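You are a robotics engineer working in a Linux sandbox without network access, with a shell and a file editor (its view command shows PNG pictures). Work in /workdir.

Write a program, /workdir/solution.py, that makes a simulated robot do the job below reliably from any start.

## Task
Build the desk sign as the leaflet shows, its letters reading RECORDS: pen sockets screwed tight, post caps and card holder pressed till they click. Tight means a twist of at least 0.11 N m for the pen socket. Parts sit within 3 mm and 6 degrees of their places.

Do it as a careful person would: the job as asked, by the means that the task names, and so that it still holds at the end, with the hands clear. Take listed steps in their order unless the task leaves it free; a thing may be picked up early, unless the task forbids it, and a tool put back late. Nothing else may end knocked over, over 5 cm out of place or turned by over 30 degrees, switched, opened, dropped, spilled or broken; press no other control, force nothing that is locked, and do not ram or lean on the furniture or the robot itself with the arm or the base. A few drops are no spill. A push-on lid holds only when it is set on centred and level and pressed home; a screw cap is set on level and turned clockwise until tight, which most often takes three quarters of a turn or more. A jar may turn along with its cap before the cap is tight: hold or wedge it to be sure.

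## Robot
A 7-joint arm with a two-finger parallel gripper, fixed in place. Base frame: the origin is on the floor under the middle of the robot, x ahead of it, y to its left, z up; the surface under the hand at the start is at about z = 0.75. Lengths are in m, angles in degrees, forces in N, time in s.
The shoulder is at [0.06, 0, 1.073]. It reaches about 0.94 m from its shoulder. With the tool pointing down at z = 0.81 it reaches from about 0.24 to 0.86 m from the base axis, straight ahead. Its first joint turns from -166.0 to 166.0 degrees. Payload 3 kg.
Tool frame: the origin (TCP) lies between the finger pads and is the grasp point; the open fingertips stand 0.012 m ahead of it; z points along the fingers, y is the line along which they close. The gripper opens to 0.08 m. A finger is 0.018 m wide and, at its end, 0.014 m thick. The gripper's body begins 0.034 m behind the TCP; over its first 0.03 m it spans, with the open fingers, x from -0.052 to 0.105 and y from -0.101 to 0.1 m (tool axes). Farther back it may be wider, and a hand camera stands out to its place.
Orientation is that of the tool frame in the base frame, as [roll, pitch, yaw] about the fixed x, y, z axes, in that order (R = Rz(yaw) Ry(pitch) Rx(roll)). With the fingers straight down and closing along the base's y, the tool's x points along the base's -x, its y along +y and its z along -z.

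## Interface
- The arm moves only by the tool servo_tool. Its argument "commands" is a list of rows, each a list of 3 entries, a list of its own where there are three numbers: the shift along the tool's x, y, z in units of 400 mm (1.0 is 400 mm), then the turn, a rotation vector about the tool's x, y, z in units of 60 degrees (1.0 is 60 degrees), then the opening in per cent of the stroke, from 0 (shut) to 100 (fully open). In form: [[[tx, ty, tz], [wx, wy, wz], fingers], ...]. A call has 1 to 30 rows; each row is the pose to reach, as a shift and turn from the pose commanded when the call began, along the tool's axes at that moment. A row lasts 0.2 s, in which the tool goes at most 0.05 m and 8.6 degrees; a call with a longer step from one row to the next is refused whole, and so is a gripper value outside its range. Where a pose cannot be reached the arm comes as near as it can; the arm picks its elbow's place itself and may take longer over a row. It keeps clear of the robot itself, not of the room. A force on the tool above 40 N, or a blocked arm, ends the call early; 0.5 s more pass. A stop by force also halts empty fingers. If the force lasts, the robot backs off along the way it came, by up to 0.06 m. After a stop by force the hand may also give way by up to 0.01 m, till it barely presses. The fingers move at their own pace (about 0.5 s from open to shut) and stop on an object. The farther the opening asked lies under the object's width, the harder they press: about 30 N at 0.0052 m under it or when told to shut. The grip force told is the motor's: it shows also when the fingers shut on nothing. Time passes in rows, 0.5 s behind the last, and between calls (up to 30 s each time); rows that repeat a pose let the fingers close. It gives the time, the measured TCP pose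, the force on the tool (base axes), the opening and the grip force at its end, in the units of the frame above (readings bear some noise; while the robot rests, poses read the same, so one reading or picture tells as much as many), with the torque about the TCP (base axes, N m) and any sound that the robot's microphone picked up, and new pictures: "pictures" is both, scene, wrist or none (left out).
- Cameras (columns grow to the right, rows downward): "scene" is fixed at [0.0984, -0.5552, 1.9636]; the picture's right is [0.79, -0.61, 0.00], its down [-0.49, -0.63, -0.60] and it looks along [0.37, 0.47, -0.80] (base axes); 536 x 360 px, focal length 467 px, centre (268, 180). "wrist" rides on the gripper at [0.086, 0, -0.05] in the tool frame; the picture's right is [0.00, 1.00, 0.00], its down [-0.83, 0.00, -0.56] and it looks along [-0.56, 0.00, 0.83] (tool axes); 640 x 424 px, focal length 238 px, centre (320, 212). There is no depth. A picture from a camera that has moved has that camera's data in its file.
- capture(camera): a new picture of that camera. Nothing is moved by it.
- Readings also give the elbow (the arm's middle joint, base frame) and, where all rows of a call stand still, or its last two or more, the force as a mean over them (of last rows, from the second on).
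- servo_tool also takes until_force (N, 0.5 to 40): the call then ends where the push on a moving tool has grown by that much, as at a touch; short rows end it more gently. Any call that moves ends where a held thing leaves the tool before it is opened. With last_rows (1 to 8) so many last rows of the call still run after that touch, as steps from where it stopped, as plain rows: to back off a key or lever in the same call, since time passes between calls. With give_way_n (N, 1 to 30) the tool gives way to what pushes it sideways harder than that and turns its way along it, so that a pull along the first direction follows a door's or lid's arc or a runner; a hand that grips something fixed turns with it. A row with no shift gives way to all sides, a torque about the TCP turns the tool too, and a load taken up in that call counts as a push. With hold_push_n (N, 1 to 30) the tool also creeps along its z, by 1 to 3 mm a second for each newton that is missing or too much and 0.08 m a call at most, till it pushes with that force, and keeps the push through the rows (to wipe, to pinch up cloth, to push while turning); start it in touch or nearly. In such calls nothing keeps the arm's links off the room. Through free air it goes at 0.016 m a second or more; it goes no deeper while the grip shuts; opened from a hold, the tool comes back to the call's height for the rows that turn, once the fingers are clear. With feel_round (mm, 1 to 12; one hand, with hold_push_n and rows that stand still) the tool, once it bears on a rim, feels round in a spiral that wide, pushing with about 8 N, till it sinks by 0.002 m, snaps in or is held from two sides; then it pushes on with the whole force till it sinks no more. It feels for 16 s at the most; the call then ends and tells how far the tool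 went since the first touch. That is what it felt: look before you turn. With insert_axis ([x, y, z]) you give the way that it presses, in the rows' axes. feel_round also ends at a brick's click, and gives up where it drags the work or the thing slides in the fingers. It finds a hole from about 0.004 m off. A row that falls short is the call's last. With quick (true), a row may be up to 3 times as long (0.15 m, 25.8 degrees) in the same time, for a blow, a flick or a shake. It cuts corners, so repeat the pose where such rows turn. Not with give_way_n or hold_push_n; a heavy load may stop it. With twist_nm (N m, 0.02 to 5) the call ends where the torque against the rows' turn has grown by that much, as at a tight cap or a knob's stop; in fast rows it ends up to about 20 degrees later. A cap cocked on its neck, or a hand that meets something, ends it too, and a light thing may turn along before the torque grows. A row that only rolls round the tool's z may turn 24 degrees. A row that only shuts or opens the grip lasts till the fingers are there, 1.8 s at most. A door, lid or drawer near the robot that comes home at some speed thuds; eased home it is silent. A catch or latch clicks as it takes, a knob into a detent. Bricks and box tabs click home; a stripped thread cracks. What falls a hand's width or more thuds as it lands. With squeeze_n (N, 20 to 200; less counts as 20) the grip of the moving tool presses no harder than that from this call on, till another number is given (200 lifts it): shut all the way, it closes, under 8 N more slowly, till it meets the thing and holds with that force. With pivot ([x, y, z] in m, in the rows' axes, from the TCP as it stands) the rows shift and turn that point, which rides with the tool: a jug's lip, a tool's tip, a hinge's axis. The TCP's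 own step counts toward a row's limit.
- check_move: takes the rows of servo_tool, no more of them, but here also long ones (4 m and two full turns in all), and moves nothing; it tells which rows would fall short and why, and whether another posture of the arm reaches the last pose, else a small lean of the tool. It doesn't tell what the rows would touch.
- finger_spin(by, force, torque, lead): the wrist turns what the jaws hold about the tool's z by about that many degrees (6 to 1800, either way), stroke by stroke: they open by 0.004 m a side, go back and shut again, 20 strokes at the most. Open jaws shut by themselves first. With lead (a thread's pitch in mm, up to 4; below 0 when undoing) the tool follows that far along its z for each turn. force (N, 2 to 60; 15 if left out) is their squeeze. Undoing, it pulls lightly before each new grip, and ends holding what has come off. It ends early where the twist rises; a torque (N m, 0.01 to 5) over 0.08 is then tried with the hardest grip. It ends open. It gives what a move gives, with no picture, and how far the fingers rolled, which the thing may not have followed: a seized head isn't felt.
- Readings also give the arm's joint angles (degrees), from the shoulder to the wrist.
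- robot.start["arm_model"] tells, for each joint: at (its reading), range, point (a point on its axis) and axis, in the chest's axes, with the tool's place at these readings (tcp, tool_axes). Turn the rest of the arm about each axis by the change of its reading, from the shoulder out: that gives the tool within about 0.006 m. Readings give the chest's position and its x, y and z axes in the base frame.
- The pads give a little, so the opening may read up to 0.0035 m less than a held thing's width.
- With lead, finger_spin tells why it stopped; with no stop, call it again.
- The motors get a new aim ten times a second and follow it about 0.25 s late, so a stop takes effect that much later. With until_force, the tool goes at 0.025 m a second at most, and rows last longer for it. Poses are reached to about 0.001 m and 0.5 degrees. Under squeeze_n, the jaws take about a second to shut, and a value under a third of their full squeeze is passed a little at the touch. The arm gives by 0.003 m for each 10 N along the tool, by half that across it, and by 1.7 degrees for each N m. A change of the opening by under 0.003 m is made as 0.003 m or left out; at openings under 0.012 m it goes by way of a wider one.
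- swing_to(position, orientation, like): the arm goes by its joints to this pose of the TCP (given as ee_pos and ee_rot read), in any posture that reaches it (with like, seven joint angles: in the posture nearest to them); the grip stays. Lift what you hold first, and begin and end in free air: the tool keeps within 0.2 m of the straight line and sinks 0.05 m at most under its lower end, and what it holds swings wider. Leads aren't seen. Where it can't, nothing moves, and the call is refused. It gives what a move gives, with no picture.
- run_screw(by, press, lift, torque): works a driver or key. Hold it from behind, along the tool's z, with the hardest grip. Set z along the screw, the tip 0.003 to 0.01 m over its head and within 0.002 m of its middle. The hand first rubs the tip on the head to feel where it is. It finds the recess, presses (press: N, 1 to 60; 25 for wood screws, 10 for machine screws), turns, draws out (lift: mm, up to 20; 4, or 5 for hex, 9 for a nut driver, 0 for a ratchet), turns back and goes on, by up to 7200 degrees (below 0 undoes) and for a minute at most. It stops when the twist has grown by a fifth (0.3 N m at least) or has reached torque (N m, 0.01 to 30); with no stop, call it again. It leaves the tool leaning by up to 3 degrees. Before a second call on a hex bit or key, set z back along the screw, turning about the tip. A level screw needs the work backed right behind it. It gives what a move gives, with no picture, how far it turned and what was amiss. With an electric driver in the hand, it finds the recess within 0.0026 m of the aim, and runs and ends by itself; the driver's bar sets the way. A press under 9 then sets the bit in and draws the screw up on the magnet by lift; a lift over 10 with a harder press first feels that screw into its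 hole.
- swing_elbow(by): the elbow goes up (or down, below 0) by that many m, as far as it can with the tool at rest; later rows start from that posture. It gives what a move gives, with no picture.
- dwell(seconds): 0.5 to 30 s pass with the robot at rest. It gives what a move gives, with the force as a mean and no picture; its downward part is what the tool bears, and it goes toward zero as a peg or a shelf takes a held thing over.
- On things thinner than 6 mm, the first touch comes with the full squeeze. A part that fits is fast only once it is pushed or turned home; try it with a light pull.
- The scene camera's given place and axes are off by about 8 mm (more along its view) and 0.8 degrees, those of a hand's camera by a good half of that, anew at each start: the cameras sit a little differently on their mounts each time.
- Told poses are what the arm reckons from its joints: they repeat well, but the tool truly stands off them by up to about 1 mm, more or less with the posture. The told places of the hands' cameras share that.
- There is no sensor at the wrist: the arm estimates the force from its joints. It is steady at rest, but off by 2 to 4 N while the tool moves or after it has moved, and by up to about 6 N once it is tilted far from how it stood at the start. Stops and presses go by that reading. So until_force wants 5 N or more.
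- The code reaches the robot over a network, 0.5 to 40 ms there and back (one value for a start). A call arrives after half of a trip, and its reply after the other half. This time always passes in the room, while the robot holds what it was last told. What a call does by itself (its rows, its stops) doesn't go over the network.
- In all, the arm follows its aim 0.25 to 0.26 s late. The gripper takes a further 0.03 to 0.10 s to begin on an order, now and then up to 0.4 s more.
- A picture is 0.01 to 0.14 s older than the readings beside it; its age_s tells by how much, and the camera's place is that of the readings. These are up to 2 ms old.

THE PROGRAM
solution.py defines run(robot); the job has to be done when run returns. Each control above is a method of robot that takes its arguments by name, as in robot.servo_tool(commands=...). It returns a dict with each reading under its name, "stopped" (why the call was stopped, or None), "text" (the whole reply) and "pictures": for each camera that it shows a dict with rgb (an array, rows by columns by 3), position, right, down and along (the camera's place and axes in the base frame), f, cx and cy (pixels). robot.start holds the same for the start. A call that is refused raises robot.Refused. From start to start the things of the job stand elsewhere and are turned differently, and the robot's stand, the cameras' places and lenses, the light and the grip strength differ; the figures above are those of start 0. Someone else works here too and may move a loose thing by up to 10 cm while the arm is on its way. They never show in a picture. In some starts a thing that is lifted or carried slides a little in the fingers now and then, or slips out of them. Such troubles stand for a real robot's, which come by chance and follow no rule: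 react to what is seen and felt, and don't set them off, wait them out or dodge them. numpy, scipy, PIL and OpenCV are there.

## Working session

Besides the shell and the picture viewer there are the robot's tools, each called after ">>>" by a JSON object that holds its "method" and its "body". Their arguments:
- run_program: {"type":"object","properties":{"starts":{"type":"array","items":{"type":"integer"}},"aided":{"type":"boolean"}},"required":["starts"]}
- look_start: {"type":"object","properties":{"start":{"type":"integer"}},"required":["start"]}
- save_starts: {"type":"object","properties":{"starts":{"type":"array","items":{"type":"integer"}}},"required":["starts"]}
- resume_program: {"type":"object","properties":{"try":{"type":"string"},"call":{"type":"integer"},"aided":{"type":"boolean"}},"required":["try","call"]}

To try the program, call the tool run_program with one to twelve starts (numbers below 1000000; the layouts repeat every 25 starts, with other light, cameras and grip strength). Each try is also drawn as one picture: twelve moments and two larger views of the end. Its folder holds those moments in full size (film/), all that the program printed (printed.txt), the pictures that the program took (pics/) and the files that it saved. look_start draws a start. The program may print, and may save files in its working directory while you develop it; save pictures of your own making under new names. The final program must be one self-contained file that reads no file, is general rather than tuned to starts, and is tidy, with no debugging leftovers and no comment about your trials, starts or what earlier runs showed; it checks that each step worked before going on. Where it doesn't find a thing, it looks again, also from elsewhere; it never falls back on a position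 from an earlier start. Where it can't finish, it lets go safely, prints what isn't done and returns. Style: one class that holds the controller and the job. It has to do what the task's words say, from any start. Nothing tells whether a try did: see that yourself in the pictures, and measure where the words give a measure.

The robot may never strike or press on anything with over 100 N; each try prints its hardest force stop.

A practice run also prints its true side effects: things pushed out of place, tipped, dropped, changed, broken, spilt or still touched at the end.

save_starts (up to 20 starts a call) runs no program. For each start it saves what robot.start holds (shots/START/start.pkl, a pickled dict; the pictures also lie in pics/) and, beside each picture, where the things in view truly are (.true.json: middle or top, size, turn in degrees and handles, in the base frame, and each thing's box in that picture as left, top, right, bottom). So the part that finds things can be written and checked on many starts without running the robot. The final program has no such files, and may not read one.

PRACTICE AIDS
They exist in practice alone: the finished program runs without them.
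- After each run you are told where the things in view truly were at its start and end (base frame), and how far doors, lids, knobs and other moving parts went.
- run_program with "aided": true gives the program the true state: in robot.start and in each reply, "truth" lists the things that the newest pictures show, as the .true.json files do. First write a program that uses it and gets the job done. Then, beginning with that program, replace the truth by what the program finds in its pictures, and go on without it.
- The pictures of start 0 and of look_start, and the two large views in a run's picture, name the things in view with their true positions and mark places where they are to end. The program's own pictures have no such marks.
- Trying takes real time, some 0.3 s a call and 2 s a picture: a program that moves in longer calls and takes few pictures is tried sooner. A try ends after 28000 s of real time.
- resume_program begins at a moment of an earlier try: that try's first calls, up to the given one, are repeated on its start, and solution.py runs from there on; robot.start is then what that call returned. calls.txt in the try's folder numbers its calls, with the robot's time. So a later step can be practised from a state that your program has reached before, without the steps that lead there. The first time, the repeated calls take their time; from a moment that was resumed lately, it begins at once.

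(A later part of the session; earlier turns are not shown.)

```bash
cd /workdir; cat src/d_vision.py src/e_arm.py src/f_find.py
```

```text
# ---------------------------------------------------------------- pictures

# How far a fit may go from where it starts: shifts (mm) and turns (degrees), by x, y and z.
FREE, LEVEL, FLAT = (5, 5, 5, 10, 10, 10), (5, 5, 0.4, 0.01, 0.01, 10), (5, 5, 0.01, 0.01, 0.01, 10)


def make_view(picture, tool=None, gap=0.0):
    """A picture, as brightness and two hues, with its camera's told pose."""
    axes = np.array([picture['right'], picture['down'], picture['along']]).T
    told = pose(picture['position'], Rotation.from_matrix(axes).as_matrix())
    rgb = cv2.GaussianBlur(picture['rgb'].astype(np.float32), (0, 0), 0.7)
    hues = -np.diff(np.log(rgb + 20), axis=2)
    fingers = NO_BOXES if tool is None else moved_boxes(tool, finger_boxes(gap))
    return Record(rgb=picture['rgb'], image=np.dstack([1.7 * rgb.mean(2), 90 * hues]), told=told, T=told, tool=tool,
                  f=picture['f'], centre=np.array([picture['cx'], picture['cy']]) - 0.5, fingers=fingers,
                  gains=np.ones(3), maps={})


def project(view, points):
    """Pixels of the points; those behind the camera land far outside the picture."""
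    c = (points - view.T[:3, 3]) @ view.T[:3, :3]
    return np.where(c[..., 2:] > 0.01, c[..., :2] / np.maximum(c[..., 2:], 0.01) * view.f + view.centre, -999)


def in_frame(view, pixels, border=3):
    h, w = view.image.shape[:2]
    return ((pixels > border) & (pixels < np.array([w, h]) - 1 - border)).all(-1)


def sample(image, pixels):
    """The image at a two-dimensional array of pixels."""
    return cv2.remap(image, pixels.astype(np.float32), None, cv2.INTER_LINEAR)


def in_sight(view, points, blockers):
    eye = view.T[:3, 3]
    return (in_frame(view, project(view, points)) & ~hidden(eye, points, view.fingers, 0.5 * MM)
            & ~hidden(eye, points, blockers, -0.5 * MM))


def edges_in_view(shape, T, view, blockers, most=None):
    """The shape's edge points that show, with their pixels and normals in the picture.

    Bright is the side of the normal on which an edge is brighter, where that is known, and
    inward the side on which the shape lies, where the edge is part of its outline.
    """
    rows = shape.edges
    sight = place(inverse(T), view.T[:3, 3]) - rows[:, :3]
    facing = ((rows[:, 6:9] * sight).sum(1) > 0).astype(int) + ((rows[:, 9:12] * sight).sum(1) > 0)
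    keep = np.flatnonzero((facing >= rows[:, 12]) & (facing <= rows[:, 13]))
    if most and len(keep) > most:
        keep = keep[np.linspace(0, len(keep) - 1, most).astype(int)]
    X, whole = place(T, rows[keep, :3]), len(keep)
    shows = in_sight(view, X, blockers)
    if shape.hides_itself:
        shows &= ~hidden(view.T[:3, 3], X, moved_boxes(T, shape.boxes), -0.7 * MM)
    rows, facing, X = rows[keep[shows]], facing[keep[shows]], X[shows]
    steps = np.array([0 * X, rows[:, 3:6], rows[:, 14:17], -rows[:, 6:9] - rows[:, 9:12]])
    pixels, along, bright, inward = project(view, X + MM * steps @ T[:3, :3].T)
    normal = unit(along - pixels)[:, ::-1] * [-1, 1]
    bright, inward = (np.sign(((side - pixels) * normal).sum(1)) for side in (bright, inward))
    return Record(X=X, pixels=pixels, normal=normal, bright=bright, inward=inward * (facing == 1),
                  share=len(X) / max(whole, 1))


def seek_edges(view, edges, reach):
    """For each point, how far along its normal the picture has an edge, and how clear it is."""
    steps = np.arange(-reach - 2, reach + 3)
    line = edges.pixels[:, None] + steps[:, None] * edges.normal[:, None]
    aside = edges.normal[:, None, ::-1] * [1, -1]
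    before, on, after = (sample(view.image, line + k * aside) for k in (-1, 0, 1))
    profile = (before + on + after) / 3
    across, along = (profile[:, 2:] - profile[:, :-2]) / 2, (after - before)[:, 2:-2] / 2
    strength = norm(across) * (across[..., 0] * edges.bright[:, None] >= 0)
    left, mid, right = strength[:, :-2], strength[:, 1:-1], strength[:, 2:]
    square = np.maximum(mid ** 2 - 3 * norm(along) ** 2, 0)
    clear = square / (square + 4.0 ** 2) * (mid >= left) * (mid > right)
    best = (clear * mid ** 0.25 * np.exp(-0.5 * (steps[2:-2] / reach) ** 2)).argmax(1)
    left, mid, right, clear = (a[np.arange(len(best)), best] for a in (left, mid, right, clear))
    offset = best - reach + np.clip(0.5 * (right - left) / np.maximum(2 * mid - left - right, 1e-6), -1, 1)
    return offset, clear


def edge_equations(shape, T, view, blockers, reach):
    """Misfits (pixels) of the shape's edges, how each grows as its point moves, and weights."""
    edges = edges_in_view(shape, T, view, blockers, 400)
    if not len(edges.X):
        return edges.X, edges.X, np.zeros(0), np.zeros(0)
    offset, clear = seek_edges(view, edges, reach)
    c = place(inverse(view.T), edges.X)
    rate = view.f / c[:, 2:] * np.c_[edges.normal, -(edges.normal * c[:, :2]).sum(1) / c[:, 2]]
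    return edges.X, rate @ view.T[:3, :3].T, offset, clear / (1 + (offset / (0.35 * reach)) ** 2)


def fit(shape, T, views, blockers, leeway, reaches=(4, 3, 3, 2, 2, 2), axes=np.eye(3)):
    """Moves the pose T till the shape's edges lie on those of the pictures.

    Gives the pose, and the share of the edge points that found their edge.
    """
    hold = np.kron(np.eye(2), axes) / (np.array(leeway) * np.repeat([MM, np.radians(1)], 3))
    hold, gone, match = hold @ hold.T, np.zeros(6), 0.0
    for reach in reaches:
        centre = place(T, shape.centre)
        found = [edge_equations(shape, T, view, blockers, reach) for view in views]
        if sum(len(X) for X, _, _, _ in found) < 8:
            return T, 0.0
        X, rate, offset, weight = (np.concatenate(part) for part in zip(*found))
        J = np.c_[rate, np.cross(X - centre, rate)]
        twist = np.linalg.solve(J.T * weight @ J + hold, J.T @ (weight * offset) - hold @ gone)
        T, gone, match = nudged(T, twist, centre), gone + twist, np.mean(np.minimum(1.5 * weight, 1))
    return T, match


def fit_mount(shape, T, views, mount, reaches):
    """Fits a level shape's pose and the camera's true place on the hand together."""
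    freedom = np.eye(12)[:, [0, 1, 2, 5, 6, 7, 8, 9, 10, 11]]
    for reach in reaches:
        H, g = np.diag(np.tile(np.repeat([10 * MM, np.radians(1.0)], 3) ** -2.0, 2)), np.zeros(12)
        for view in views:
            view.T = view.told @ mount
            X, rate, offset, weight = edge_equations(shape, T, view, NO_BOXES, reach)
            own = rate @ view.T[:3, :3]
            J = np.c_[rate, np.cross(X - T[:3, 3], rate), -own, -np.cross(place(inverse(view.T), X), own)]
            H, g = H + J.T * weight @ J, g + J.T @ (weight * offset)
        twist = freedom @ np.linalg.solve(freedom.T @ H @ freedom, freedom.T @ g)
        T, mount = nudged(T, twist[:6], T[:3, 3]), mount @ nudged(np.eye(4), twist[6:], np.zeros(3))
    for view in views:
        view.T = view.told @ mount
    return T, mount


def ramp(x, low, high):
    return np.clip((x - low) / (high - low), 0, 1)


WOOD = np.array([170.0, 138.0, 94.0])   # the colours are scaled so that the trays have this one
PAINTS = {                              # of log(red / green), log(green / blue) and brightness
    'brass': lambda a, b, y: ramp(b - 1.5 * a, 0.22, 0.42) * ramp(b, 0.35, 0.55) * ramp(a, -0.1, -0.02),
    'orange': lambda a, b, y: ramp(a, 0.52, 0.68) * ramp(b / np.maximum(a, 0.1), 0.4, 0.55),
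    'red': lambda a, b, y: ramp(a - b, 0.2, 0.5) * ramp(b, -0.15, -0.03),
    'violet': lambda a, b, y: ramp(a - 2 * b, 0.15, 0.45) * ramp(a + 0.1 * b, 0.02, 0.12) * ramp(b, 0.12, 0),
    'blue': lambda a, b, y: ramp(b, -0.15, -0.35) * ramp(a, 0.25, 0.1),
    'teal': lambda a, b, y: ramp(a, -0.08, -0.22) * ramp(b, -0.3, -0.15),
    'mint': lambda a, b, y: ramp(b - a, 0.15, 0.25) * ramp(a, 0.02, -0.05) * ramp(b, 0.04, 0.12),
    'ivory': lambda a, b, y: ramp(a + b, 0.45, 0.3) * ramp(b, -0.06, 0.03) * ramp(a, -0.12, -0.05) * ramp(y, 55, 85),
    'grey': lambda a, b, y: ramp(a + b, 0.35, 0.18) * ramp(a + b, -0.45, -0.3) * ramp(y, 40, 65),
    'steel': lambda a, b, y: ramp(a + b, 0.45, 0.25) * ramp(a + b, -0.5, -0.3) * ramp(y, 50, 80)}


def paint(view, colour):
    """At each pixel, how like the colour it is, from 0 to 255."""
    if colour not in view.maps:
        rgb = cv2.GaussianBlur(view.rgb.astype(np.float32), (0, 0), 0.8) * view.gains.astype(np.float32)
        a, b = -np.diff(np.log(rgb + 8), axis=2).transpose(2, 0, 1)
        like = (255 * PAINTS[colour](a, b, rgb.mean(2))).astype(np.uint8)
        view.maps[colour] = cv2.morphologyEx(like, cv2.MORPH_CLOSE, np.ones((5, 5), np.uint8))
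    return view.maps[colour]


def edge_field(view):
    """At each pixel, how clear an edge is and its doubled angle, as a vector."""
    if 'edges' not in view.maps:
        gx, gy = (cv2.Sobel(view.image, -1, 1 - k, k, scale=1 / 8) for k in (0, 1))
        xx, yy, xy = (cv2.GaussianBlur((a * b).sum(-1), (0, 0), 0.8) for a, b in ((gx, gx), (gy, gy), (gx, gy)))
        field = np.dstack([xx - yy, 2 * xy]) / (xx + yy + 7.0 ** 2)[..., None]
        view.maps['edges'] = cv2.GaussianBlur(field, (0, 0), 0.8)
    return view.maps['edges']


def votes(shape, T, views, blockers, shifts, most=70):
    """For each shift of T, how well the shape's edges and its colour meet those of the pictures."""
    total, count = np.zeros(len(shifts)), 0.2 * most
    for view in views:
        edges = edges_in_view(shape, T, view, blockers, most)
        if len(edges.X):
            rate = (project(view, edges.X + MM * np.eye(3)[:, None]) - edges.pixels) / MM
            pixels, (u, v) = edges.pixels + np.tensordot(shifts, rate, 1), edges.normal.T
            total += sample(edge_field(view), pixels).reshape(len(shifts), -1) @ np.c_[u * u - v * v, 2 * u * v].ravel()
            count += len(edges.X)
            if hasattr(shape, 'colour'):
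                like, step = paint(view, shape.colour), 2.5 * edges.normal
                total += (sample(like, pixels + step) / 255 - sample(like, pixels - step) / 255) @ edges.inward
    return total / count


def grid(half, step, heights=(0,)):
    """Shifts up to half (mm) either way, at some heights."""
    line = np.arange(-int(half / step), int(half / step) + 1) * step
    return np.array(list(itertools.product(line, line, heights))) * MM


def best_start(shape, poses, views, blockers, shifts, most=70):
    """The one of the poses, shifted, that the pictures vote for, and its vote."""
    tallies = np.array([votes(shape, T, views, blockers, shifts, most) for T in poses])
    k, j = np.unravel_index(tallies.argmax(), tallies.shape)
    return shifted(poses[k], shifts[j]), tallies[k, j]

# ---------------------------------------------------------------- the arm

CAMERA = pose((0.086, 0, -0.05)) @ turn('y', -34.2) @ turn('z', 90)     # on the hand, as told
FINGERTIP, WIDE = 12 * MM, 80 * MM
HAND_BODY = np.vstack([
    box((-22, 22), (-102, 102), (-50, -34)), box((-27, 27), (-102, 102), (-70, -50)),
    box((-33, 33), (-102, 102), (-105, -70)), box((-45, 45), (-92, 92), (-155, -100)),
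    box((-53, -20), (-32, 32), (-85, -43)), box((25, 85), (-9, 9), (-92, -58)), box((-17, 17), (-12, 12), (-28, 1), CAMERA)])
SHUT_FINGERS = np.vstack([box((-wide, wide), (0, side * thick), z) for side in (-1, 1)
                          for wide, thick, z in ((9.5, 14.7, (-9, 12.3)), (11, 21, (-21, -9)), (11, 27, (-40, -21)))])


def finger_boxes(gap):
    """The fingers at an opening, or at each of a list of openings."""
    boxes = np.tile(SHUT_FINGERS, np.shape(gap) + (1, 1, 1))
    boxes[..., 1, 3] += np.multiply.outer(gap, np.sign(SHUT_FINGERS[:, 1, 3])) / 2
    return boxes


def arm_model(start):
    """The joints' axes and the tool's pose at the start readings, in the base frame."""
    model = start['arm_model']
    chest = pose(start['chest position'], Rotation.from_matrix(np.array(start['chest axes']).T).as_matrix())
    tool = pose(model['tcp'], Rotation.from_matrix(np.array(model['tool_axes']).T).as_matrix())
    axes = unit(np.array(model['axis'])) @ chest[:3, :3].T
    return Record(axes=axes, points=place(chest, model['point']), tool=chest @ tool,
                  skews=np.cross(axes[:, None], -np.eye(3)),
                  angles=np.array(model['at']), limits=np.array(model['range']).T)


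def forward(arm, q):
    """For a stack of joint angles: the tool's poses, the joints' axes and points on them."""
    R, p = np.tile(np.eye(3), (len(q), 1, 1)), np.zeros((len(q), 3))
    axes, points = [], []
    for angle, axis, K, point in zip(np.radians(q - arm.angles).T, arm.axes, arm.skews, arm.points):
        axes.append(R @ axis)
        points.append(R @ point + p)
        R = R @ (np.eye(3) + np.sin(angle)[:, None, None] * K + (1 - np.cos(angle))[:, None, None] * (K @ K))
        p = points[-1] - R @ point
    T = np.tile(np.eye(4), (len(q), 1, 1))
    T[:, :3, :3], T[:, :3, 3] = R, p
    return T @ arm.tool, np.stack(axes, 1), np.stack(points, 1)


def follow(arm, q, paths):
    """The joint angles along paths (step, path, 4, 4) with the least joint motion, and the miss."""
    q, trail, miss = np.array(q, float), [], 0.0
    for goals in paths:
        for _ in range(3):
            T, axes, points = forward(arm, q)
            error = np.c_[goals[:, :3, 3] - T[:, :3, 3],
                          0.5 * np.cross(T[:, :3, :3], goals[:, :3, :3], axis=1).sum(2)]
            J = np.concatenate([np.cross(axes, T[:, None, :3, 3] - points), axes], 2)
            step = (J @ np.linalg.solve(J.swapaxes(1, 2) @ J + 1e-4 * np.eye(6), error[..., None]))[..., 0]
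            q = q + np.clip(np.degrees(step), -25, 25)
        trail.append(q)
        miss = np.maximum(miss, norm(error))
    return np.array(trail), miss


def joint_room(arm, q):
    """How many degrees the joints are from their ends, and elbow and wrist from being straight."""
    room = np.minimum(q - arm.limits[0], arm.limits[1] - q).min(-1)
    return np.minimum(room, np.minimum(q[..., 3] - 30, q[..., 5] - 6))


def arm_clearance(arm, q, boxes):
    """The least gap of the forearm and wrist, taken as balls, to the boxes."""
    T, axes, points = forward(arm, q)
    elbow, wrist, along, side = points[:, 3], points[:, 4], axes[:, 4], axes[:, 5]
    housing = [T[:, :3, 3] - back * T[:, :3, 2] for back in (0.16, 0.19, 0.22, 0.245)]
    balls = [(elbow, 0.10), (wrist - 0.33 * along, 0.08), (wrist - 0.25 * along, 0.07), (wrist, 0.058),
             ((wrist + housing[1]) / 2, 0.06)] + [(centre, 0.052) for centre in housing]
    balls += [(wrist + 0.072 * side - back * along, 0.058) for back in (0, 0.06, 0.12, 0.18)]
    centres, radii = zip(*balls)
    return (point_gaps(np.stack(centres, 1), boxes).min(2) - radii).min(1)


def yaw_and_lean(T):
    """A hand pose as the yaw of the upright hand and the turn that then leans it."""
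    axis = np.cross(-UP, T[:3, 2])
    lean = unit(axis) * np.arctan2(norm(axis), -T[2, 2])
    yaw = heading(-Rotation.from_rotvec(-lean).apply(T[:3, 0]))
    return yaw, turn('z', -yaw)[:3, :3] @ lean


def blend(A, B, shares, long_way=False):
    """Poses between two poses of the hand: straight in place, even in yaw and in lean."""
    (yaw_a, lean_a), (yaw_b, lean_b) = yaw_and_lean(A), yaw_and_lean(B)
    swing = wrap(yaw_b - yaw_a)
    swing -= long_way * np.copysign(360, swing)
    shares = np.asarray(shares, float)[:, None]
    R = (Rotation.from_rotvec((yaw_a + shares * swing) * UP, degrees=True)
         * Rotation.from_rotvec(lean_a + shares * (lean_b - lean_a)) * Rotation.from_rotvec([0, np.pi, 0]))
    out = np.tile(np.eye(4), (len(shares), 1, 1))
    out[:, :3, :3], out[:, :3, 3] = R.as_matrix(), A[:3, 3] + shares * (B[:3, 3] - A[:3, 3])
    return out


def waypoints(A, B, long_way=False, stride=0.035, swing=7.0):
    """The poses from A (left out) to B, at most stride and swing apart."""
    rough = blend(A, B, np.linspace(0, 1, 9), long_way)
    angle = 8 * max(norm(turn_between(a, b)) for a, b in zip(rough, rough[1:]))
    count = max(1, int(np.ceil(max(norm(B[:3, 3] - A[:3, 3]) / stride, angle / swing))))
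    return blend(A, B, np.arange(1, count + 1) / count, long_way)


def postures(arm, tools):
    """Joint angles for each tool pose with the elbow up, and how much room the joints have."""
    paths, seeds = [], []
    for T in tools:
        bearing = heading(T[:3, 3] - arm.points[0])
        yaw = bearing + np.clip(wrap(yaw_and_lean(T)[0] - bearing - 45), -160, 160) + 45
        seeds.append([bearing, 25, 0, 120, 0, 35, bearing - yaw])
        paths.append(blend(hand(T[:3, 3], yaw), T, [0, 0, 0.2, 0.4, 0.6, 0.8, 1, 1]))
    paths = np.array(paths).swapaxes(0, 1)
    q = follow(arm, seeds, paths[:-1])[0][-1]
    trail, miss = follow(arm, q, paths[-1:])
    return trail[-1], np.where(miss < 0.002, joint_room(arm, trail[-1]), -99)


# ---------------------------------------------------------------- finding the parts

SIDES = np.array([np.eye(4), *(turn(axis, a) for axis in 'xy' for a in (90, -90)), turn('x', 180)])


def make_thing(kind, T, score=1.0):
    return Record(kind=kind, T=T, score=score, home=False, in_hand=None, evidence=0.0)


def boxes_of(*things):
    return np.vstack([NO_BOXES] + [moved_boxes(thing.T, thing.kind.boxes) for thing in things])


def middle(thing):
    return place(thing.T, thing.kind.centre)


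def spun(T, centre, axis, angle):
    return nudged(T, np.r_[0, 0, 0, np.radians(angle) * np.asarray(axis)], centre)


def set_down(kind, T, point):
    """The pose with the axes of T that has the part's underside over the point."""
    T = pose(R=T[:3, :3])
    low = corners(moved_boxes(T, kind.boxes))[:, 2].min()
    return shifted(T, point - [*place(T, kind.centre)[:2], low])


def plinth_site(picture):
    """Roughly where the dark plinth lies between its two wooden trays, by the room's camera."""
    view, line = make_view(picture), np.arange(-1.1, 1.105, 0.01)
    X = np.stack(np.meshgrid(0.3 + line, line, [DESK + 0.015], indexing='ij'), -1)[:, :, 0]
    colours = sample(view.rgb, project(view, X)).astype(np.float32)
    warm = colours[..., 0] - colours[..., 2]
    warm = ramp(warm / np.percentile(warm[colours.any(-1)], 97), 0.2, 0.5).astype(np.float32)
    near, sites = grid(500, 10).reshape(101, 101, 3), []
    for yaw in range(-180, 180, 3):
        u, v, _ = place(turn('z', -yaw), near / MM).transpose(2, 0, 1)
        kernel = 0
        for left, right, front, back, weight in ((-440, -210, -95, 130, 1), (205, 445, -95, 130, 1), (-155, 155, -80, 75, -1),
                                                 (-450, 450, -200, -120, -1), (-520, -460, -100, 130, -0.3)):
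            area = (u > left) & (u < right) & (v > front) & (v < back)
            kernel = kernel + weight * area / area.sum()
        vote = cv2.filter2D(warm, -1, kernel, borderType=cv2.BORDER_CONSTANT) - 9 * (X @ turn('z', yaw)[:3, 1] < 0.2)
        sites.append((vote.max(), yaw, X.reshape(-1, 3)[vote.argmax()]))
    _, yaw, point = max(sites, key=lambda site: site[0])
    return pose([*point[:2], DESK]) @ turn('z', yaw)


def rests(kind):
    """For each side that a part can lie on, its turns that look different."""
    if 'rests' not in kind.cache:
        groups, seen, alike = [], np.zeros((0, 3, 3)), np.vstack(kind.ways[:, None] @ kind.twins)
        for side in SIDES:
            group = []
            for T in spins(10) @ side:
                if not (np.einsum('ij,nij->n', T[:3, :3], seen) > 2.98).any():
                    group.append(T)
                    seen = np.vstack([seen, (T @ alike)[:, :3, :3]])
            groups += [group] * bool(group)
        kind.cache['rests'] = groups
    return kind.cache['rests']


def best_views(views, kind, T, blockers, count):
    """The nearest of the views that show most of a part."""
    centre = place(T, kind.centre)
    views = [view for view in views if in_frame(view, project(view, centre))]
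    worth = [edges_in_view(kind, T, view, blockers, 40).share ** 2 / norm(view.T[:3, 3] - centre) for view in views]
    return [views[k] for k in np.argsort(worth)[::-1][:count] if worth[k] > 0.2 * max(worth)]


def likeness(kind, T, views, blockers):
    """How much the pictures look like the part at that pose, from 0 to 1."""
    match, fill, halo = [], [], []
    for view in views:
        edges = edges_in_view(kind, T, view, blockers, 200)
        if len(edges.X):
            offset, clear = seek_edges(view, edges, 2)
            like, rim = paint(view, kind.colour), edges.inward != 0
            inner = project(view, 0.65 * edges.X + 0.35 * place(T, kind.centre))
            outer = edges.pixels - 4 * edges.inward[:, None] * edges.normal
            match.extend(np.minimum(1.5 * clear / (1 + (offset / 0.9) ** 2), 1))
            fill.extend(sample(like, inner[None])[0] / 255)
            halo.extend(sample(like, outer[None])[0][rim] / 255)
    if len(halo) < 12:
        return 0.0
    return np.mean(match) * min(np.mean(fill) / kind.fill, 1) * (1 - 0.7 * np.mean(halo))


def refined(kind, T, views, blockers):
    """The part fitted to the views: leaning as it does in T, unless it plainly doesn't."""
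    level = fit(kind, T, views, blockers, LEVEL, (3, 3, 2, 2))[0]
    free = fit(kind, level, views, blockers, FREE, (3, 3, 3, 2, 2))[0]
    level, free = (make_thing(kind, U, likeness(kind, U, views, blockers)) for U in (level, free))
    return free if free.score > 1.15 * level.score else level


def colour_spots(kind, points, views, blockers):
    """The points, laid out as a grid, at which the views agree on a patch of the part's colour."""
    total, weight = np.zeros(points.shape[:2]), np.zeros(points.shape[:2]) + 3
    for view in views:
        pixels = project(view, points)
        shows = in_frame(view, pixels) & (norm(points - view.T[:3, 3]) < 0.5)
        if shows.any():
            shows[shows] = in_sight(view, points[shows], blockers)
            near = shows * norm(points - view.T[:3, 3]) ** -2.0
            total, weight = total + near * sample(paint(view, kind.colour), pixels) / 255, weight + near
    agreed = cv2.GaussianBlur(total / weight, (0, 0), 1.5) / kind.fill
    agreed -= cv2.GaussianBlur(agreed, (0, 0), 10)
    peaks = (agreed >= cv2.dilate(agreed, np.ones((7, 7)))) & (agreed > 0.15)
    return points[peaks][np.argsort(-agreed[peaks])], np.sort(agreed[peaks])[::-1]


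def guess_at(kind, spot, levels, views, blockers):
    """The likeliest poses of a part that rests near the spot on one of the levels."""
    views = best_views(views, kind, set_down(kind, np.eye(4), np.r_[spot[:2], max(levels)]), blockers, 4)
    shifts = grid(min(max(kind.size) / MM / 2, 20), 2, (np.array(levels) - levels[0]) / MM)
    starts = [best_start(kind, [set_down(kind, T, np.r_[spot[:2], levels[0]]) for T in group], views, blockers, shifts)
              for group in rests(kind)]
    top = max(vote for _, vote in starts)
    return [refined(kind, T, views, blockers) for T, vote in starts if vote > max(0.8 * top, 0.15)]


def guess_leaning(kind, centre, views, blockers):
    """The likeliest poses of a part that has its middle near the centre and may lean any way."""
    views = best_views(views, kind, pose(centre - kind.centre), blockers, 3)
    starts, shifts = [], grid(12, 3, range(-12, 13, 3))
    for group, lean in itertools.product(rests(kind), (20, 40)):
        turns = [way @ turn('x', lean) @ way.T @ T for T in group[::2] for way in spins(45)]
        poses = [shifted(T, centre - place(T, kind.centre)) for T in turns]
        starts.append(best_start(kind, poses, views, blockers, shifts, 40))
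    starts.sort(key=lambda start: -start[1])
    return [refined(kind, fit(kind, T, views, blockers, FREE, (6, 5, 4, 4))[0], views, blockers) for T, _ in starts[:4]]


def overlap(a, b):
    """Whether two things would be in one another."""
    if norm(middle(a) - middle(b)) > (norm(a.kind.size) + norm(b.kind.size)) / 2:
        return False
    return clearance(boxes_of(a)[None], boxes_of(b), 0)[0] < -4 * MM
```

```bash
cd /workdir; cat src/g_read.py src/g_take.py src/h_motion.py
```

```text
# ---------------------------------------------------------------- reading the parts
# A part's outline leaves open which way round it is. Its print and its holes tell that.

WORD = 'RECORDS'
DOT = 0.5       # mm between the points at which a printed face is looked up


def inks(drawing, cell):
    """The patches of ink that a drawing shows side by side, its cells so many mm wide."""
    patches = zip(*(line.split() for line in drawing.strip().splitlines()))
    patches = [np.float32([['.:+#'.index(c) for c in row] for row in patch]) for patch in patches]
    return [cv2.resize(patch, None, fx=cell / DOT, fy=cell / DOT) for patch in patches]


LETTER.labels = 'RECODS'
LETTER.prints = [(at(0, -7.9, 26) @ turn('x', 90), inks("""
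    .#####+:...... ..:++++++#+... ......:+++:... .....:++:..... .++++++::..... .....::+:.....
    .#######+..... ..:########... ....:#######:. ...:######:... :########+.... ....+#####:...
    .###::###:.... ..:##++++++... ...+####+###+. ..+###++###:.. :###++#####... ...+######+...
    .##+...##+.... ..:##:........ ..+##+....:++. ..##+....##+.. :##.....+##+.. ...##+..:++...
    .##+...##+.... ..+##......... .:##+......... .+#+......##:. :##......+##.. ...##:........
    .##+..:##+.... ..+##:........ .+#+.......... .##:......+#+. :##.......##:. ...###:.......
    .###+####..... ..+###++++:... .##+.......... .##.......:#+. :##.......+#+. ...:###+......
    .#######:..... ..:#######+... .##:.......... :##.......:#+. :##.......+#+. ....+####:....
    .###+###+..... ..+###++++:... .##:.......... .##.......:#+. :##.......+#+. .....:####....
    .##+..###:.... ..+##:........ .##+.......... .##:......+#+. :##.......##:. .......+##+...
    .##+..:###.... ..:##......... .+##.......... .+#+......##:. :##......:##.. ........+##...
    .##+...:##+... ..:##:........ ..###......:+. .:##:....+##.. :##.....:##+.. ..:#....+##...
    .##+....+##:.. ..+##+::::+... ..:###+:::+##. ..+###++###:.. :##+:++####... ..:##:::##+...
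    .##+.....###.. ..+########:.. ...:########+. ...+######:... :########+.... ..:#######:...
    .++:.....:++:. ..:########... ....:++###+:.. ....:+#++:.... :######+:..... ...:+####:....
    .............. .............. .............. .............. .............. ..............
    """, 1.6)), (at(0, 0, 44), inks("""
    ..:::+:... ...:::::.. ....:::... ...:++:... ..:::::... ...::::...
    .:######:. ..+#####:. ..:####+.. ..+####+.. .+#####+.. ..+####+..
    .:######+. ..+#####:. ..######+. .:######:. .+######:. .:######:.
    .:##:.+##. ..+##+::.. .:##+:###. .+##.:##+. .+##..##+. .:##::##+.
    .:##..:##. ..+##..... .:##..+##. .+#+..+#+. .+#+..##+. .+##..:+:.
    .:##..+##. ..+##..... .:##..+##. .+#+..+#+. .+#+..+#+. .:##:.....
    .:##+:##+. ..+##:.... .:##..:+:. .+#+..+#+. .+#+..+#+. ..###:....
    .:######:. ..+####+.. .:##...... .+#+..+#+. .+#+..+#+. ..:###:...
    .:######.. ..+#####.. .:##...... .+#+..+#+. .+#+..+#+. ...:###:..
    .:##+:##+. ..+##++:.. .:##...... .+#+..+#+. .+#+..+#+. ....:###..
    .:##..+#+. ..+##..... .:##..:#+. .+#+..+#+. .+#+..+#+. .....:##+.
    .:##..+#+. ..+#+..... .:##..+##. .+#+..+#+. .+#+..+#+. .:#+..##+.
    .:##..+#+. ..+#+..... .:##..+##. .+##..##+. .+#+..+#+. .+##..+#+.
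    .:##..+#+. ..+##:.... .:##+:###. .+##::##+. .+##..##+. .:##::##+.
    .:##:.+##. ..+#####:. ..######+. .:######:. .+######:. .:######:.
    .:##:.+##. ..+#####:. ..:#####.. ..:####:.. .+#####+.. ..+####+..
    ..++..:+:. ...++++:.. ....:+:... ....::.... .:++++:... ....:::...
    """, 0.75))]
PACK.prints = [(side @ at(0, -6, 40) @ turn('x', 90), inks("""
    ....................................
    .+#++:#.#...+#++:...++++.+:.:#:+#++.
    .+:..:#.#...++.....++..+:+:.:#..#...
    .+#++:#.#...+###:..++..+++:.:#..#...
    .#+:::#.#...++.....++..#:++.:+..#...
    .#:..:#.###++##++...+##+.:#+#:..#...
    ..........:...::.....:.....:........
    """, 2.0)) for side in spins(180)]
SOCKET.tells = make_shape([mouth(circle(13), 48), mouth(circle(5), 0, -UP)], [SOCKET.boxes])
CAP.tells = make_shape([mouth(rectangle(19, 19), 0, -UP)], [CAP.boxes])
POT.tells = make_shape([mouth(circle(30.2), 34)], [POT.boxes])


def sharpened(image, blur):
    return cv2.GaussianBlur(image, (0, 0), blur) - cv2.GaussianBlur(image, (0, 0), 2.0 / DOT)


def print_evidence(view, frame, patches, blockers):
    """For each patch of ink, how much a face in the picture speaks for it or against it."""
    sight = view.T[:3, 3] - frame[:3, 3]
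    pixel, facing = norm(sight) / view.f / MM, unit(sight) @ frame[:3, 2]
    rows, columns = np.array(patches[0].shape) + 4
    x, y = np.meshgrid(np.arange(columns) - columns / 2 + 0.5, rows / 2 - 0.5 - np.arange(rows))
    X = place(frame, np.dstack([x, y, 0 * x]) * DOT * MM)
    if facing < 0.2 or in_sight(view, X[2::5, 2::5].reshape(-1, 3), blockers).mean() < 0.9:
        return np.zeros(len(patches))
    seen = sample(view.rgb, project(view, X)).mean(2).astype(np.float32)
    seen = sharpened(-seen / (np.percentile(seen, 80) + 1), 0.5)
    blur = min(0.5 * pixel / np.sqrt(facing), 1.5) / DOT
    agreed = [cv2.matchTemplate(seen, sharpened(np.pad(patch, 2), blur)[2:-2, 2:-2], cv2.TM_CCOEFF_NORMED).max()
              for patch in patches]
    agreed = np.maximum(agreed, 0) ** 2 * seen.var() / (seen.var() + 0.015 ** 2)
    return min(facing / pixel ** 2, 1) * (-np.log(1.02 - agreed) - 0.4)


def hole_evidence(view, tells, T, blockers):
    """How much the picture speaks for the rims of a part's holes, or against them."""
    edges = edges_in_view(tells, T, view, blockers)
    if len(edges.X) < 8:
        return 0.0
    sight = view.T[:3, 3] - edges.X.mean(0)
    pixel, facing = norm(sight) / view.f / MM, abs(unit(sight) @ T[:3, 2])
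    offset, clear = seek_edges(view, edges, 2)
    return 2 * edges.share * min(facing / pixel, 1) ** 2 * (np.mean(clear / (1 + (offset / 1.5) ** 2)) - 0.4)


def read(thing, view, blockers):
    """Adds what a picture says for each way round that a thing may be, and for each of its labels."""
    kind, more = thing.kind, np.zeros((len(thing.kind.ways), len(thing.kind.labels)))
    for row, T in zip(more, thing.T @ kind.ways):
        for frame, patches in kind.prints:
            row += print_evidence(view, T @ frame, patches, blockers)
        if kind.tells:
            row += hole_evidence(view, kind.tells, T, blockers)
    thing.evidence = thing.evidence + more


def turn_right_way(thing, label=' '):
    """Gives a thing the pose that its evidence favours; tells how sure that is and whether it changed."""
    column = thing.evidence[:, thing.kind.labels.index(label)]
    best, lead = column.argmax(), np.diff(np.sort(np.r_[-9, column]))[-1]
    thing.T, thing.evidence = thing.T @ thing.kind.ways[best], thing.evidence[np.arange(len(column)) ^ best]
    return lead, best != 0

# ---------------------------------------------------------------- grips

PLAY = 6 * MM       # by how much the open fingers are at least wider than a part
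REGRIP = 3.0        # what it costs to put a part down and take it anew
PAD = np.array([(x, 0, z) for x in (-7.2, -3.6, 0, 3.6, 7.2) for z in (-6, -2, 2, 6, 10)]) * MM


def grips(kind):
    """The ways to hold a part: the tool's poses in its frame (by twin and grip), widths and costs."""
    if 'grips' not in kind.cache:
        found = []
        for face in kind.faces:
            halves = (inverse(face.frame) @ kind.twins @ face.frame)[:, 1, 1]
            flips = (0,) if halves.min() < -0.99 else (0, 180)
            for height, back, angle, flip in itertools.product(face.heights, (0, 4, 8, 12), range(0, 360, 15), flips):
                T = at(z=height) @ turn('y', angle) @ turn('z', flip) @ at(z=-back)
                x, _, z = place(T, PAD).T / MM
                touching = (np.abs(x) < face.breadth / 2) & (z > face.low) & (z < face.high)
                share, T = touching.mean() / min(face.breadth / 14, 1), face.frame @ T
                if share > 0.35:
                    lever = norm(T[:3, 3] - kind.centre) / 0.05
                    cost = face.cost + 3 * max(1 - share, 0) ** 2 + lever ** 2 + back / 100
                    found.append((T, face.width, cost, PAD[touching].mean(0)))
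        T, width, cost, touch = map(np.array, zip(*found))
        free = clearance(moved_boxes(T, HAND_BODY), kind.boxes, 5 * MM) >= 5 * MM
        kind.cache['grips'] = Record(T=kind.twins[:, None] @ T[free], width=width[free], cost=cost[free], touch=touch[free])
    return kind.cache['grips']


def tilt_of(tools):
    return np.degrees(np.arccos(np.clip(-tools[..., 2, 2], -1, 1)))


def slant_cost(tools, most_tilt=65, most_lean=0.05):
    """What it costs that the fingers don't point down and don't close level."""
    tilt, lean = tilt_of(tools), np.abs(tools[..., 2, 1])
    return np.where((tilt < most_tilt) & (lean < lean.min() + most_lean), (tilt / 45) ** 2 + 10 * lean ** 2, np.inf)


def way_out(tools):
    """The direction, as near to up as may be, in which the open fingers slide off a part."""
    return unit(UP - tools[..., 2:3, 1] * tools[..., :3, 1])


def tightness(tools, opening, world, wanted=4 * MM, least=0.5 * MM):
    """What each pose of the hand costs for want of room; where it would touch, there is no end to it."""
    cost, roomy = np.full(len(tools), np.inf), wanted + 11 * MM
    fingers = clearance(moved_boxes(tools, finger_boxes(opening)), world, wanted)
    free = np.flatnonzero(fingers > least)
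    body = clearance(moved_boxes(tools[free], HAND_BODY), world, roomy)
    leaning = np.abs(tools[free, 2, 1]) > 0.05
    for back in (0.015, 0.03, 0.05):
        higher = tools[free[leaning]]
        higher[:, :3, 3] += back * way_out(higher)
        body[leaning] = np.minimum(body[leaning], clearance(moved_boxes(higher, HAND_BODY), world, roomy))
    cost[free] = np.where(body > least + MM, 4 * (1 - fingers[free] / wanted) ** 2 + 4 * (1 - body / roomy) ** 2, np.inf)
    return cost


def steady_sides(kind):
    """The poses in which a part rests safely on a flat top, and the cost of each grip there."""
    if 'sides' not in kind.cache:
        kind.cache['sides'] = []
        for T in (set_down(kind, side, np.zeros(3)) for side in SIDES):
            size = np.ptp(corners(moved_boxes(T, kind.boxes)), axis=0)
            if min(size[:2]) > 0.19 * size[2]:
                tools = T @ grips(kind).T
                cost = slant_cost(tools)
                cost[np.isfinite(cost)] += tightness(tools[np.isfinite(cost)], WIDE / 2, SURROUNDINGS[:1])
                kind.cache['sides'].append(Record(T=T, cost=cost))
    return kind.cache['sides']


def ways_home(kind, seating, direct):
    """For each grip, what it costs from there to the seat, and the rest on the way if one is needed."""
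    options = grips(kind)
    to_go, then = seating + options.cost, np.full(len(seating), None)
    for last in (False, False, True):
        before = to_go
        if last and not direct:
            to_go = np.full(len(seating), np.inf)
        for side in steady_sides(kind):
            again = side.cost + before
            total = REGRIP + options.cost + side.cost.min(0) + again.min()
            then[total < to_go] = Record(side=side.T, grip=options.T.reshape(-1, 4, 4)[again.argmin()])
            to_go = np.minimum(to_go, total)
    return to_go, then


def rough_grips(thing, count=15000):
    """Grips that are askew to a loose thing, which turns into them or is caught by its corners.

    Gives the hand's poses, the openings and the costs.
    """
    options, chance = grips(thing.kind), np.random.default_rng(0)
    tools = thing.T @ options.T
    cost = slant_cost(tools, 65, 0.4) + options.cost
    odds = np.exp(-cost.ravel() / 3)
    twin, grip = np.unravel_index(chance.choice(odds.size, count, p=odds / odds.sum()), cost.shape)
    tools = tools[twin, grip]
    pivot = tools[:, :3, 3] + np.einsum('nij,nj->ni', tools[:, :3, :3], options.touch[grip])
    most = np.maximum(45 - 2.2 * norm((pivot - middle(thing))[:, :2]) / MM, 5)
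    skew, tilt, lean, sink = chance.uniform(-1, 1, (4, count, 1))
    skew = np.radians(skew * most[:, None])
    R = (Rotation.from_rotvec(skew * UP) * Rotation.from_rotvec(0.13 * tilt * tools[:, :3, 1] + 0.1 * lean * tools[:, :3, 0]))
    tools[:, :3, 3] = pivot + R.apply(tools[:, :3, 3] - pivot + 2 * MM * sink * tools[:, :3, 2])
    tools[:, :3, :3] = R.as_matrix() @ tools[:, :3, :3]
    skew, foot = np.abs(skew[:, 0]), (22 + 25 * np.sin(np.radians(tilt_of(tools)))) * MM
    whole = 2 * np.abs(np.einsum('nkj,nj->nk', corners(boxes_of(thing)) - tools[:, None, :3, 3], tools[:, :3, 1])).max(1)
    opening = np.minimum(whole, (options.width[grip] + foot * np.sin(skew)) / np.cos(skew)) + PLAY
    some = opening < WIDE
    return tools[some], opening[some], (cost[twin, grip] + (skew / 0.5) ** 2)[some]


def squared_up(thing):
    """A thing's pose; if it is round and lies, rolled so that two of its faces to grip stand upright."""
    if len(thing.kind.twins) < 24 or abs(thing.T[2, 2]) > 0.97:
        return thing.T
    return thing.T @ turn('z', wrap(24 * heading(thing.T[2, :2])) / 24)

# ---------------------------------------------------------------- the controller and the job

TOUR = [((0, -170), (0, -230)), ((-230, -130), (-200, -230)), ((-380, -90), (-400, -200)), ((-380, 80), (-410, 0)),
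        ((-380, 170), (-390, 180)), ((-280, 170), (-280, 170)), ((-260, 50), (-230, -10)), ((260, 50), (230, -10)),
        ((280, 190), (270, 180)), ((380, 190), (380, 190)), ((380, 60), (410, 0)), ((380, -90), (400, -190)),
        ((230, -110), (200, -200))]     # seen from the plinth (mm): where the camera looks, and from where


class Trouble(Exception):
    """A step did not go as it should."""


class SignBuilder:
    def __init__(self, robot):
        self.robot = robot
        self.arm = arm_model(robot.start)
        self.opening = WIDE                 # what the fingers were last told
        self.mount = np.eye(4)              # the camera's true pose, from its told one
        self.plinth = None
        self.fixtures = []                  # plinth, trays and leaflet
        self.things = []                    # the parts, as far as they are found
        self.held = None
        self.haze = 160                     # things that aren't known may stand this high (mm)
        self.gains = np.ones(3)             # what makes the camera's colours true
        self.note(robot.start)

    # ------------------------------------------------------------ moving

    def note(self, reply):
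        self.reply, self.gap = reply, reply['finger_gap']
        self.joints = np.array(reply['joint angles'])
        self.tool = pose(reply['ee_pos'], Rotation.from_euler('xyz', reply['ee_rot'], degrees=True).as_matrix())
        if self.held:
            self.held.T = self.tool @ self.held.in_hand

    def send(self, poses, **options):
        """One call that takes the hand through the poses; gives why it stopped early, if so."""
        steps = inverse(self.tool) @ np.array(poses)
        turns = Rotation.from_matrix(steps[:, :3, :3]).as_rotvec(degrees=True)
        rows = [[(step[:3, 3] / 0.4).tolist(), (angle / 60).tolist(), float(100 * self.opening / WIDE)]
                for step, angle in zip(steps, turns)]
        self.note(self.robot.servo_tool(commands=rows, **options))
        if self.held and self.gap < self.held.width - 4.5 * MM:
            raise Trouble(f'the {self.held.kind.name} slipped out')
        return self.reply['stopped']

    def settle(self, goal, within, tries=2):
        """Takes up what the hand is off its goal."""
        for _ in range(tries):
            if norm((goal - self.tool)[:3, 3]) > within or norm(turn_between(self.tool, goal)) > within / (2 * MM):
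                self.send([*waypoints(self.tool, goal), goal])

    def follow_path(self, path):
        for k in range(0, len(path), 22):
            some = path[k:k + 22]
            if self.send([*some, some[-1]]):
                raise Trouble(f"the arm was {self.reply['stopped']}")
            if norm((some[-1] - self.tool)[:3, 3]) > 15 * MM:
                raise Trouble('the arm fell short')

    def creep(self, goal, force=7, stride=1.5 * MM, **options):
        """Goes slowly to the goal; tells whether it met something on the way."""
        path = waypoints(self.tool, goal, stride=stride, swing=1.0)
        return any(self.send(path[k:k + 30], until_force=force, **options) for k in range(0, len(path), 30))

    def rise(self, by, stride=0.02):
        self.follow_path(waypoints(self.tool, shifted(self.tool, by * UP), stride=stride))

    def blockers(self, *left_out):
        """The boxes of everything that stands on the desk or is in the hand."""
        things = [thing for thing in self.fixtures + self.things if thing not in left_out]
        return np.vstack([moved_boxes(self.plinth, SURROUNDINGS[1:]), boxes_of(*things)])

    def world(self, *left_out):
        """The boxes that the hand has to keep clear of."""
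        return np.vstack([moved_boxes(self.plinth, SURROUNDINGS[:1]), self.blockers(self.held, *left_out)])

    def route(self, goal):
        """The lowest way up, across and down to the goal that is clear and within the joints' range."""
        world, movers = self.world(), [HAND_BODY, finger_boxes(max(self.gap, self.opening))]
        if self.held:
            movers.append(moved_boxes(self.held.in_hand, self.held.kind.boxes))
        movers = np.vstack(movers)
        if norm((goal - self.tool)[:2, 3]) > 0.12:
            world = np.vstack([world, block(3000, 3000, 0, self.haze, self.plinth)])
        lowest = max(goal[2, 3], self.tool[2, 3])
        for height in lowest + np.array([0, 1, 2, 3, 4, 5, 6, 8, 10, 13, 16, 20]) * 0.015:
            a, b = (shifted(T, (height - T[2, 3]) * UP) for T in (self.tool, goal))
            upright = [hand(T[:3, 3], yaw_and_lean(T)[0]) for T in (a, b)]
            for long_way, stops in itertools.product((False, True), ([a, b], [a, *upright, b])):
                across = np.vstack([waypoints(p, q, long_way and 2 * k + 2 == len(stops), 0.015)
                                    for k, (p, q) in enumerate(zip(stops, stops[1:]))])
                if clearance(moved_boxes(across, movers), world, 8 * MM).min() < 8 * MM:
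                    continue
                legs = [waypoints(p, q, long_way and 2 * k == len(stops))
                        for k, (p, q) in enumerate(zip([self.tool, *stops], [*stops, goal]))
                        if not np.allclose(p, q, atol=1e-4)]
                path = np.vstack(legs or [goal[None]])
                trail, miss = follow(self.arm, [self.joints], path[:, None])
                room = joint_room(self.arm, np.vstack([self.joints, trail[:, 0]]))
                if (miss < 0.003 and room.min() >= min(2, room[0] - 0.5)
                        and arm_clearance(self.arm, trail[:, 0], self.world()).min() > 0):
                    return path
        return None

    def raise_elbow(self):
        """Brings the elbow back up where it has drifted aside."""
        upright = postures(self.arm, [self.tool])[0]
        sunk = forward(self.arm, upright)[2][0, 3, 2] - forward(self.arm, self.joints[None])[2][0, 3, 2]
        if sunk > 0.015:
            self.note(self.robot.swing_elbow(by=float(sunk)))

    def travel(self, goal, within=2 * MM):
        path = self.route(goal)
        if path is None:
            home = self.plinth @ hand((0, -0.2, 0.25), 90)
            detour = self.route(home)
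            if detour is not None:
                self.follow_path(detour)
            self.raise_elbow()
            path = self.route(goal)
        if path is None:
            raise Trouble('the arm has no clear way there')
        top = len(path) - 1 - path[::-1, 2, 3].round(4).argmax()
        far = norm((goal - self.tool)[:2, 3]) > 0.05 or norm(turn_between(self.tool, goal)) > 20
        if far:
            self.follow_path(path[:top + 1])
            self.raise_elbow()
            path = waypoints(self.tool, goal) if top + 1 < len(path) else []
        self.follow_path(path)
        self.settle(goal, within)

    def strains(self, tools, opening, world, others, *room):
        """What each pose of the hand costs: in the world and for the joints, then by each of the others."""
        costs = np.zeros((1 + len(others), len(tools)))
        costs[0], opening = tightness(tools, opening, world, *room), np.broadcast_to(opening, len(tools))
        free = np.flatnonzero(np.isfinite(costs[0]))
        if len(free):
            rough = (tools[free, :3] * [20, 20, 20, 100]).round().reshape(len(free), -1)
            _, some, like = np.unique(rough + 0.0, axis=0, return_index=True, return_inverse=True)
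            q, spare = postures(self.arm, tools[free[some]])
            above = follow(self.arm, q, [tools[free[some]] + pose(0.05 * k * UP) - np.eye(4) for k in (1, 2)])[0][-1]
            spare = np.minimum(spare, joint_room(self.arm, above))
            costs[0, free] += np.where(spare > 4, 2 * np.maximum(1 - spare / 20, 0) ** 2, np.inf)[like.ravel()]
            for cost, boxes in zip(costs, [world, *others]):
                cost[free] += np.where(arm_clearance(self.arm, q, boxes) > 8 * MM, 0, np.inf)[like.ravel()]
            for cost, boxes in zip(costs[1:], others):
                cost[free] += tightness(tools[free], opening[free], boxes, *room)
        return costs

    def strain(self, tools, opening, world, *room):
        return self.strains(tools, opening, world, [], *room)[0]

    # ------------------------------------------------------------ looking

    def snap(self):
        view = make_view(self.robot.capture(camera='wrist')['pictures']['wrist'], self.tool, self.gap)
        view.T, view.gains = view.told @ self.mount, self.gains
        return view

    def look_at(self, point, eye, yaw=None, tilt=-15):
        """A picture of the point from the eye, or from as near to it as the hand gets."""
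        inward = unit((self.arm.points[0] - eye) * [1, 1, 0])
        moves = np.array([back * inward + up * UP for back in (0, 0.03, 0.06, 0.1, 0.15)
                          for up in (0, 0.025, 0.05, 0.08, 0.12)])
        now = yaw_and_lean(self.tool)[0] if yaw is None else yaw
        angles = np.array(list(itertools.product(range(-180, 180, 15), range(-30, 31, 15))))
        tools = np.tile([hand((0, 0, 0), now + a, b) for a, b in angles], (len(moves), 1, 1, 1))
        tools[..., :3, 3] = eye + moves[:, None] - (tools @ CAMERA)[..., :3, 3]
        sight = unit(np.einsum('mi,maij->maj', point - eye - moves, (tools @ CAMERA)[..., :3, :3]))
        cost = (norm(moves)[:, None] / 0.03 + (norm(sight - unit(np.array([0, -0.15, 1]))) / 0.4) ** 4
                + np.abs(angles[:, 0]) / (120 if yaw is None else 30) + np.abs(angles[:, 1] - tilt) / 30)
        world = self.world()
        cost += 5 * np.array([hidden(eye + move, point[None], world, -2 * MM) for move in moves])
        order = np.argsort(cost.ravel())[:1500]
        tools, cost = tools.reshape(-1, 4, 4)[order], cost.ravel()[order]
        world = np.vstack([world, block(3000, 3000, 0, self.haze - 40, self.plinth)])
        best = (np.inf, None)
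        for k in range(0, len(cost), 50):
            if cost[k] < best[0]:
                total = cost[k:k + 50] + self.strain(tools[k:k + 50], WIDE, world, 20 * MM, 10 * MM)
                best = min(best, (total.min(), k + total.argmin()), key=lambda pair: pair[0])
        if best[1] is None:
            raise Trouble('the hand cannot get a look there')
        self.opening = WIDE
        self.travel(tools[best[1]], 6 * MM)
        return self.snap()

    def look_near(self, frame, point, eye, **how):
        """As look_at, with the places in mm in some frame."""
        return self.look_at(place(frame, np.array(point) * MM), place(frame, np.array(eye) * MM), **how)
```

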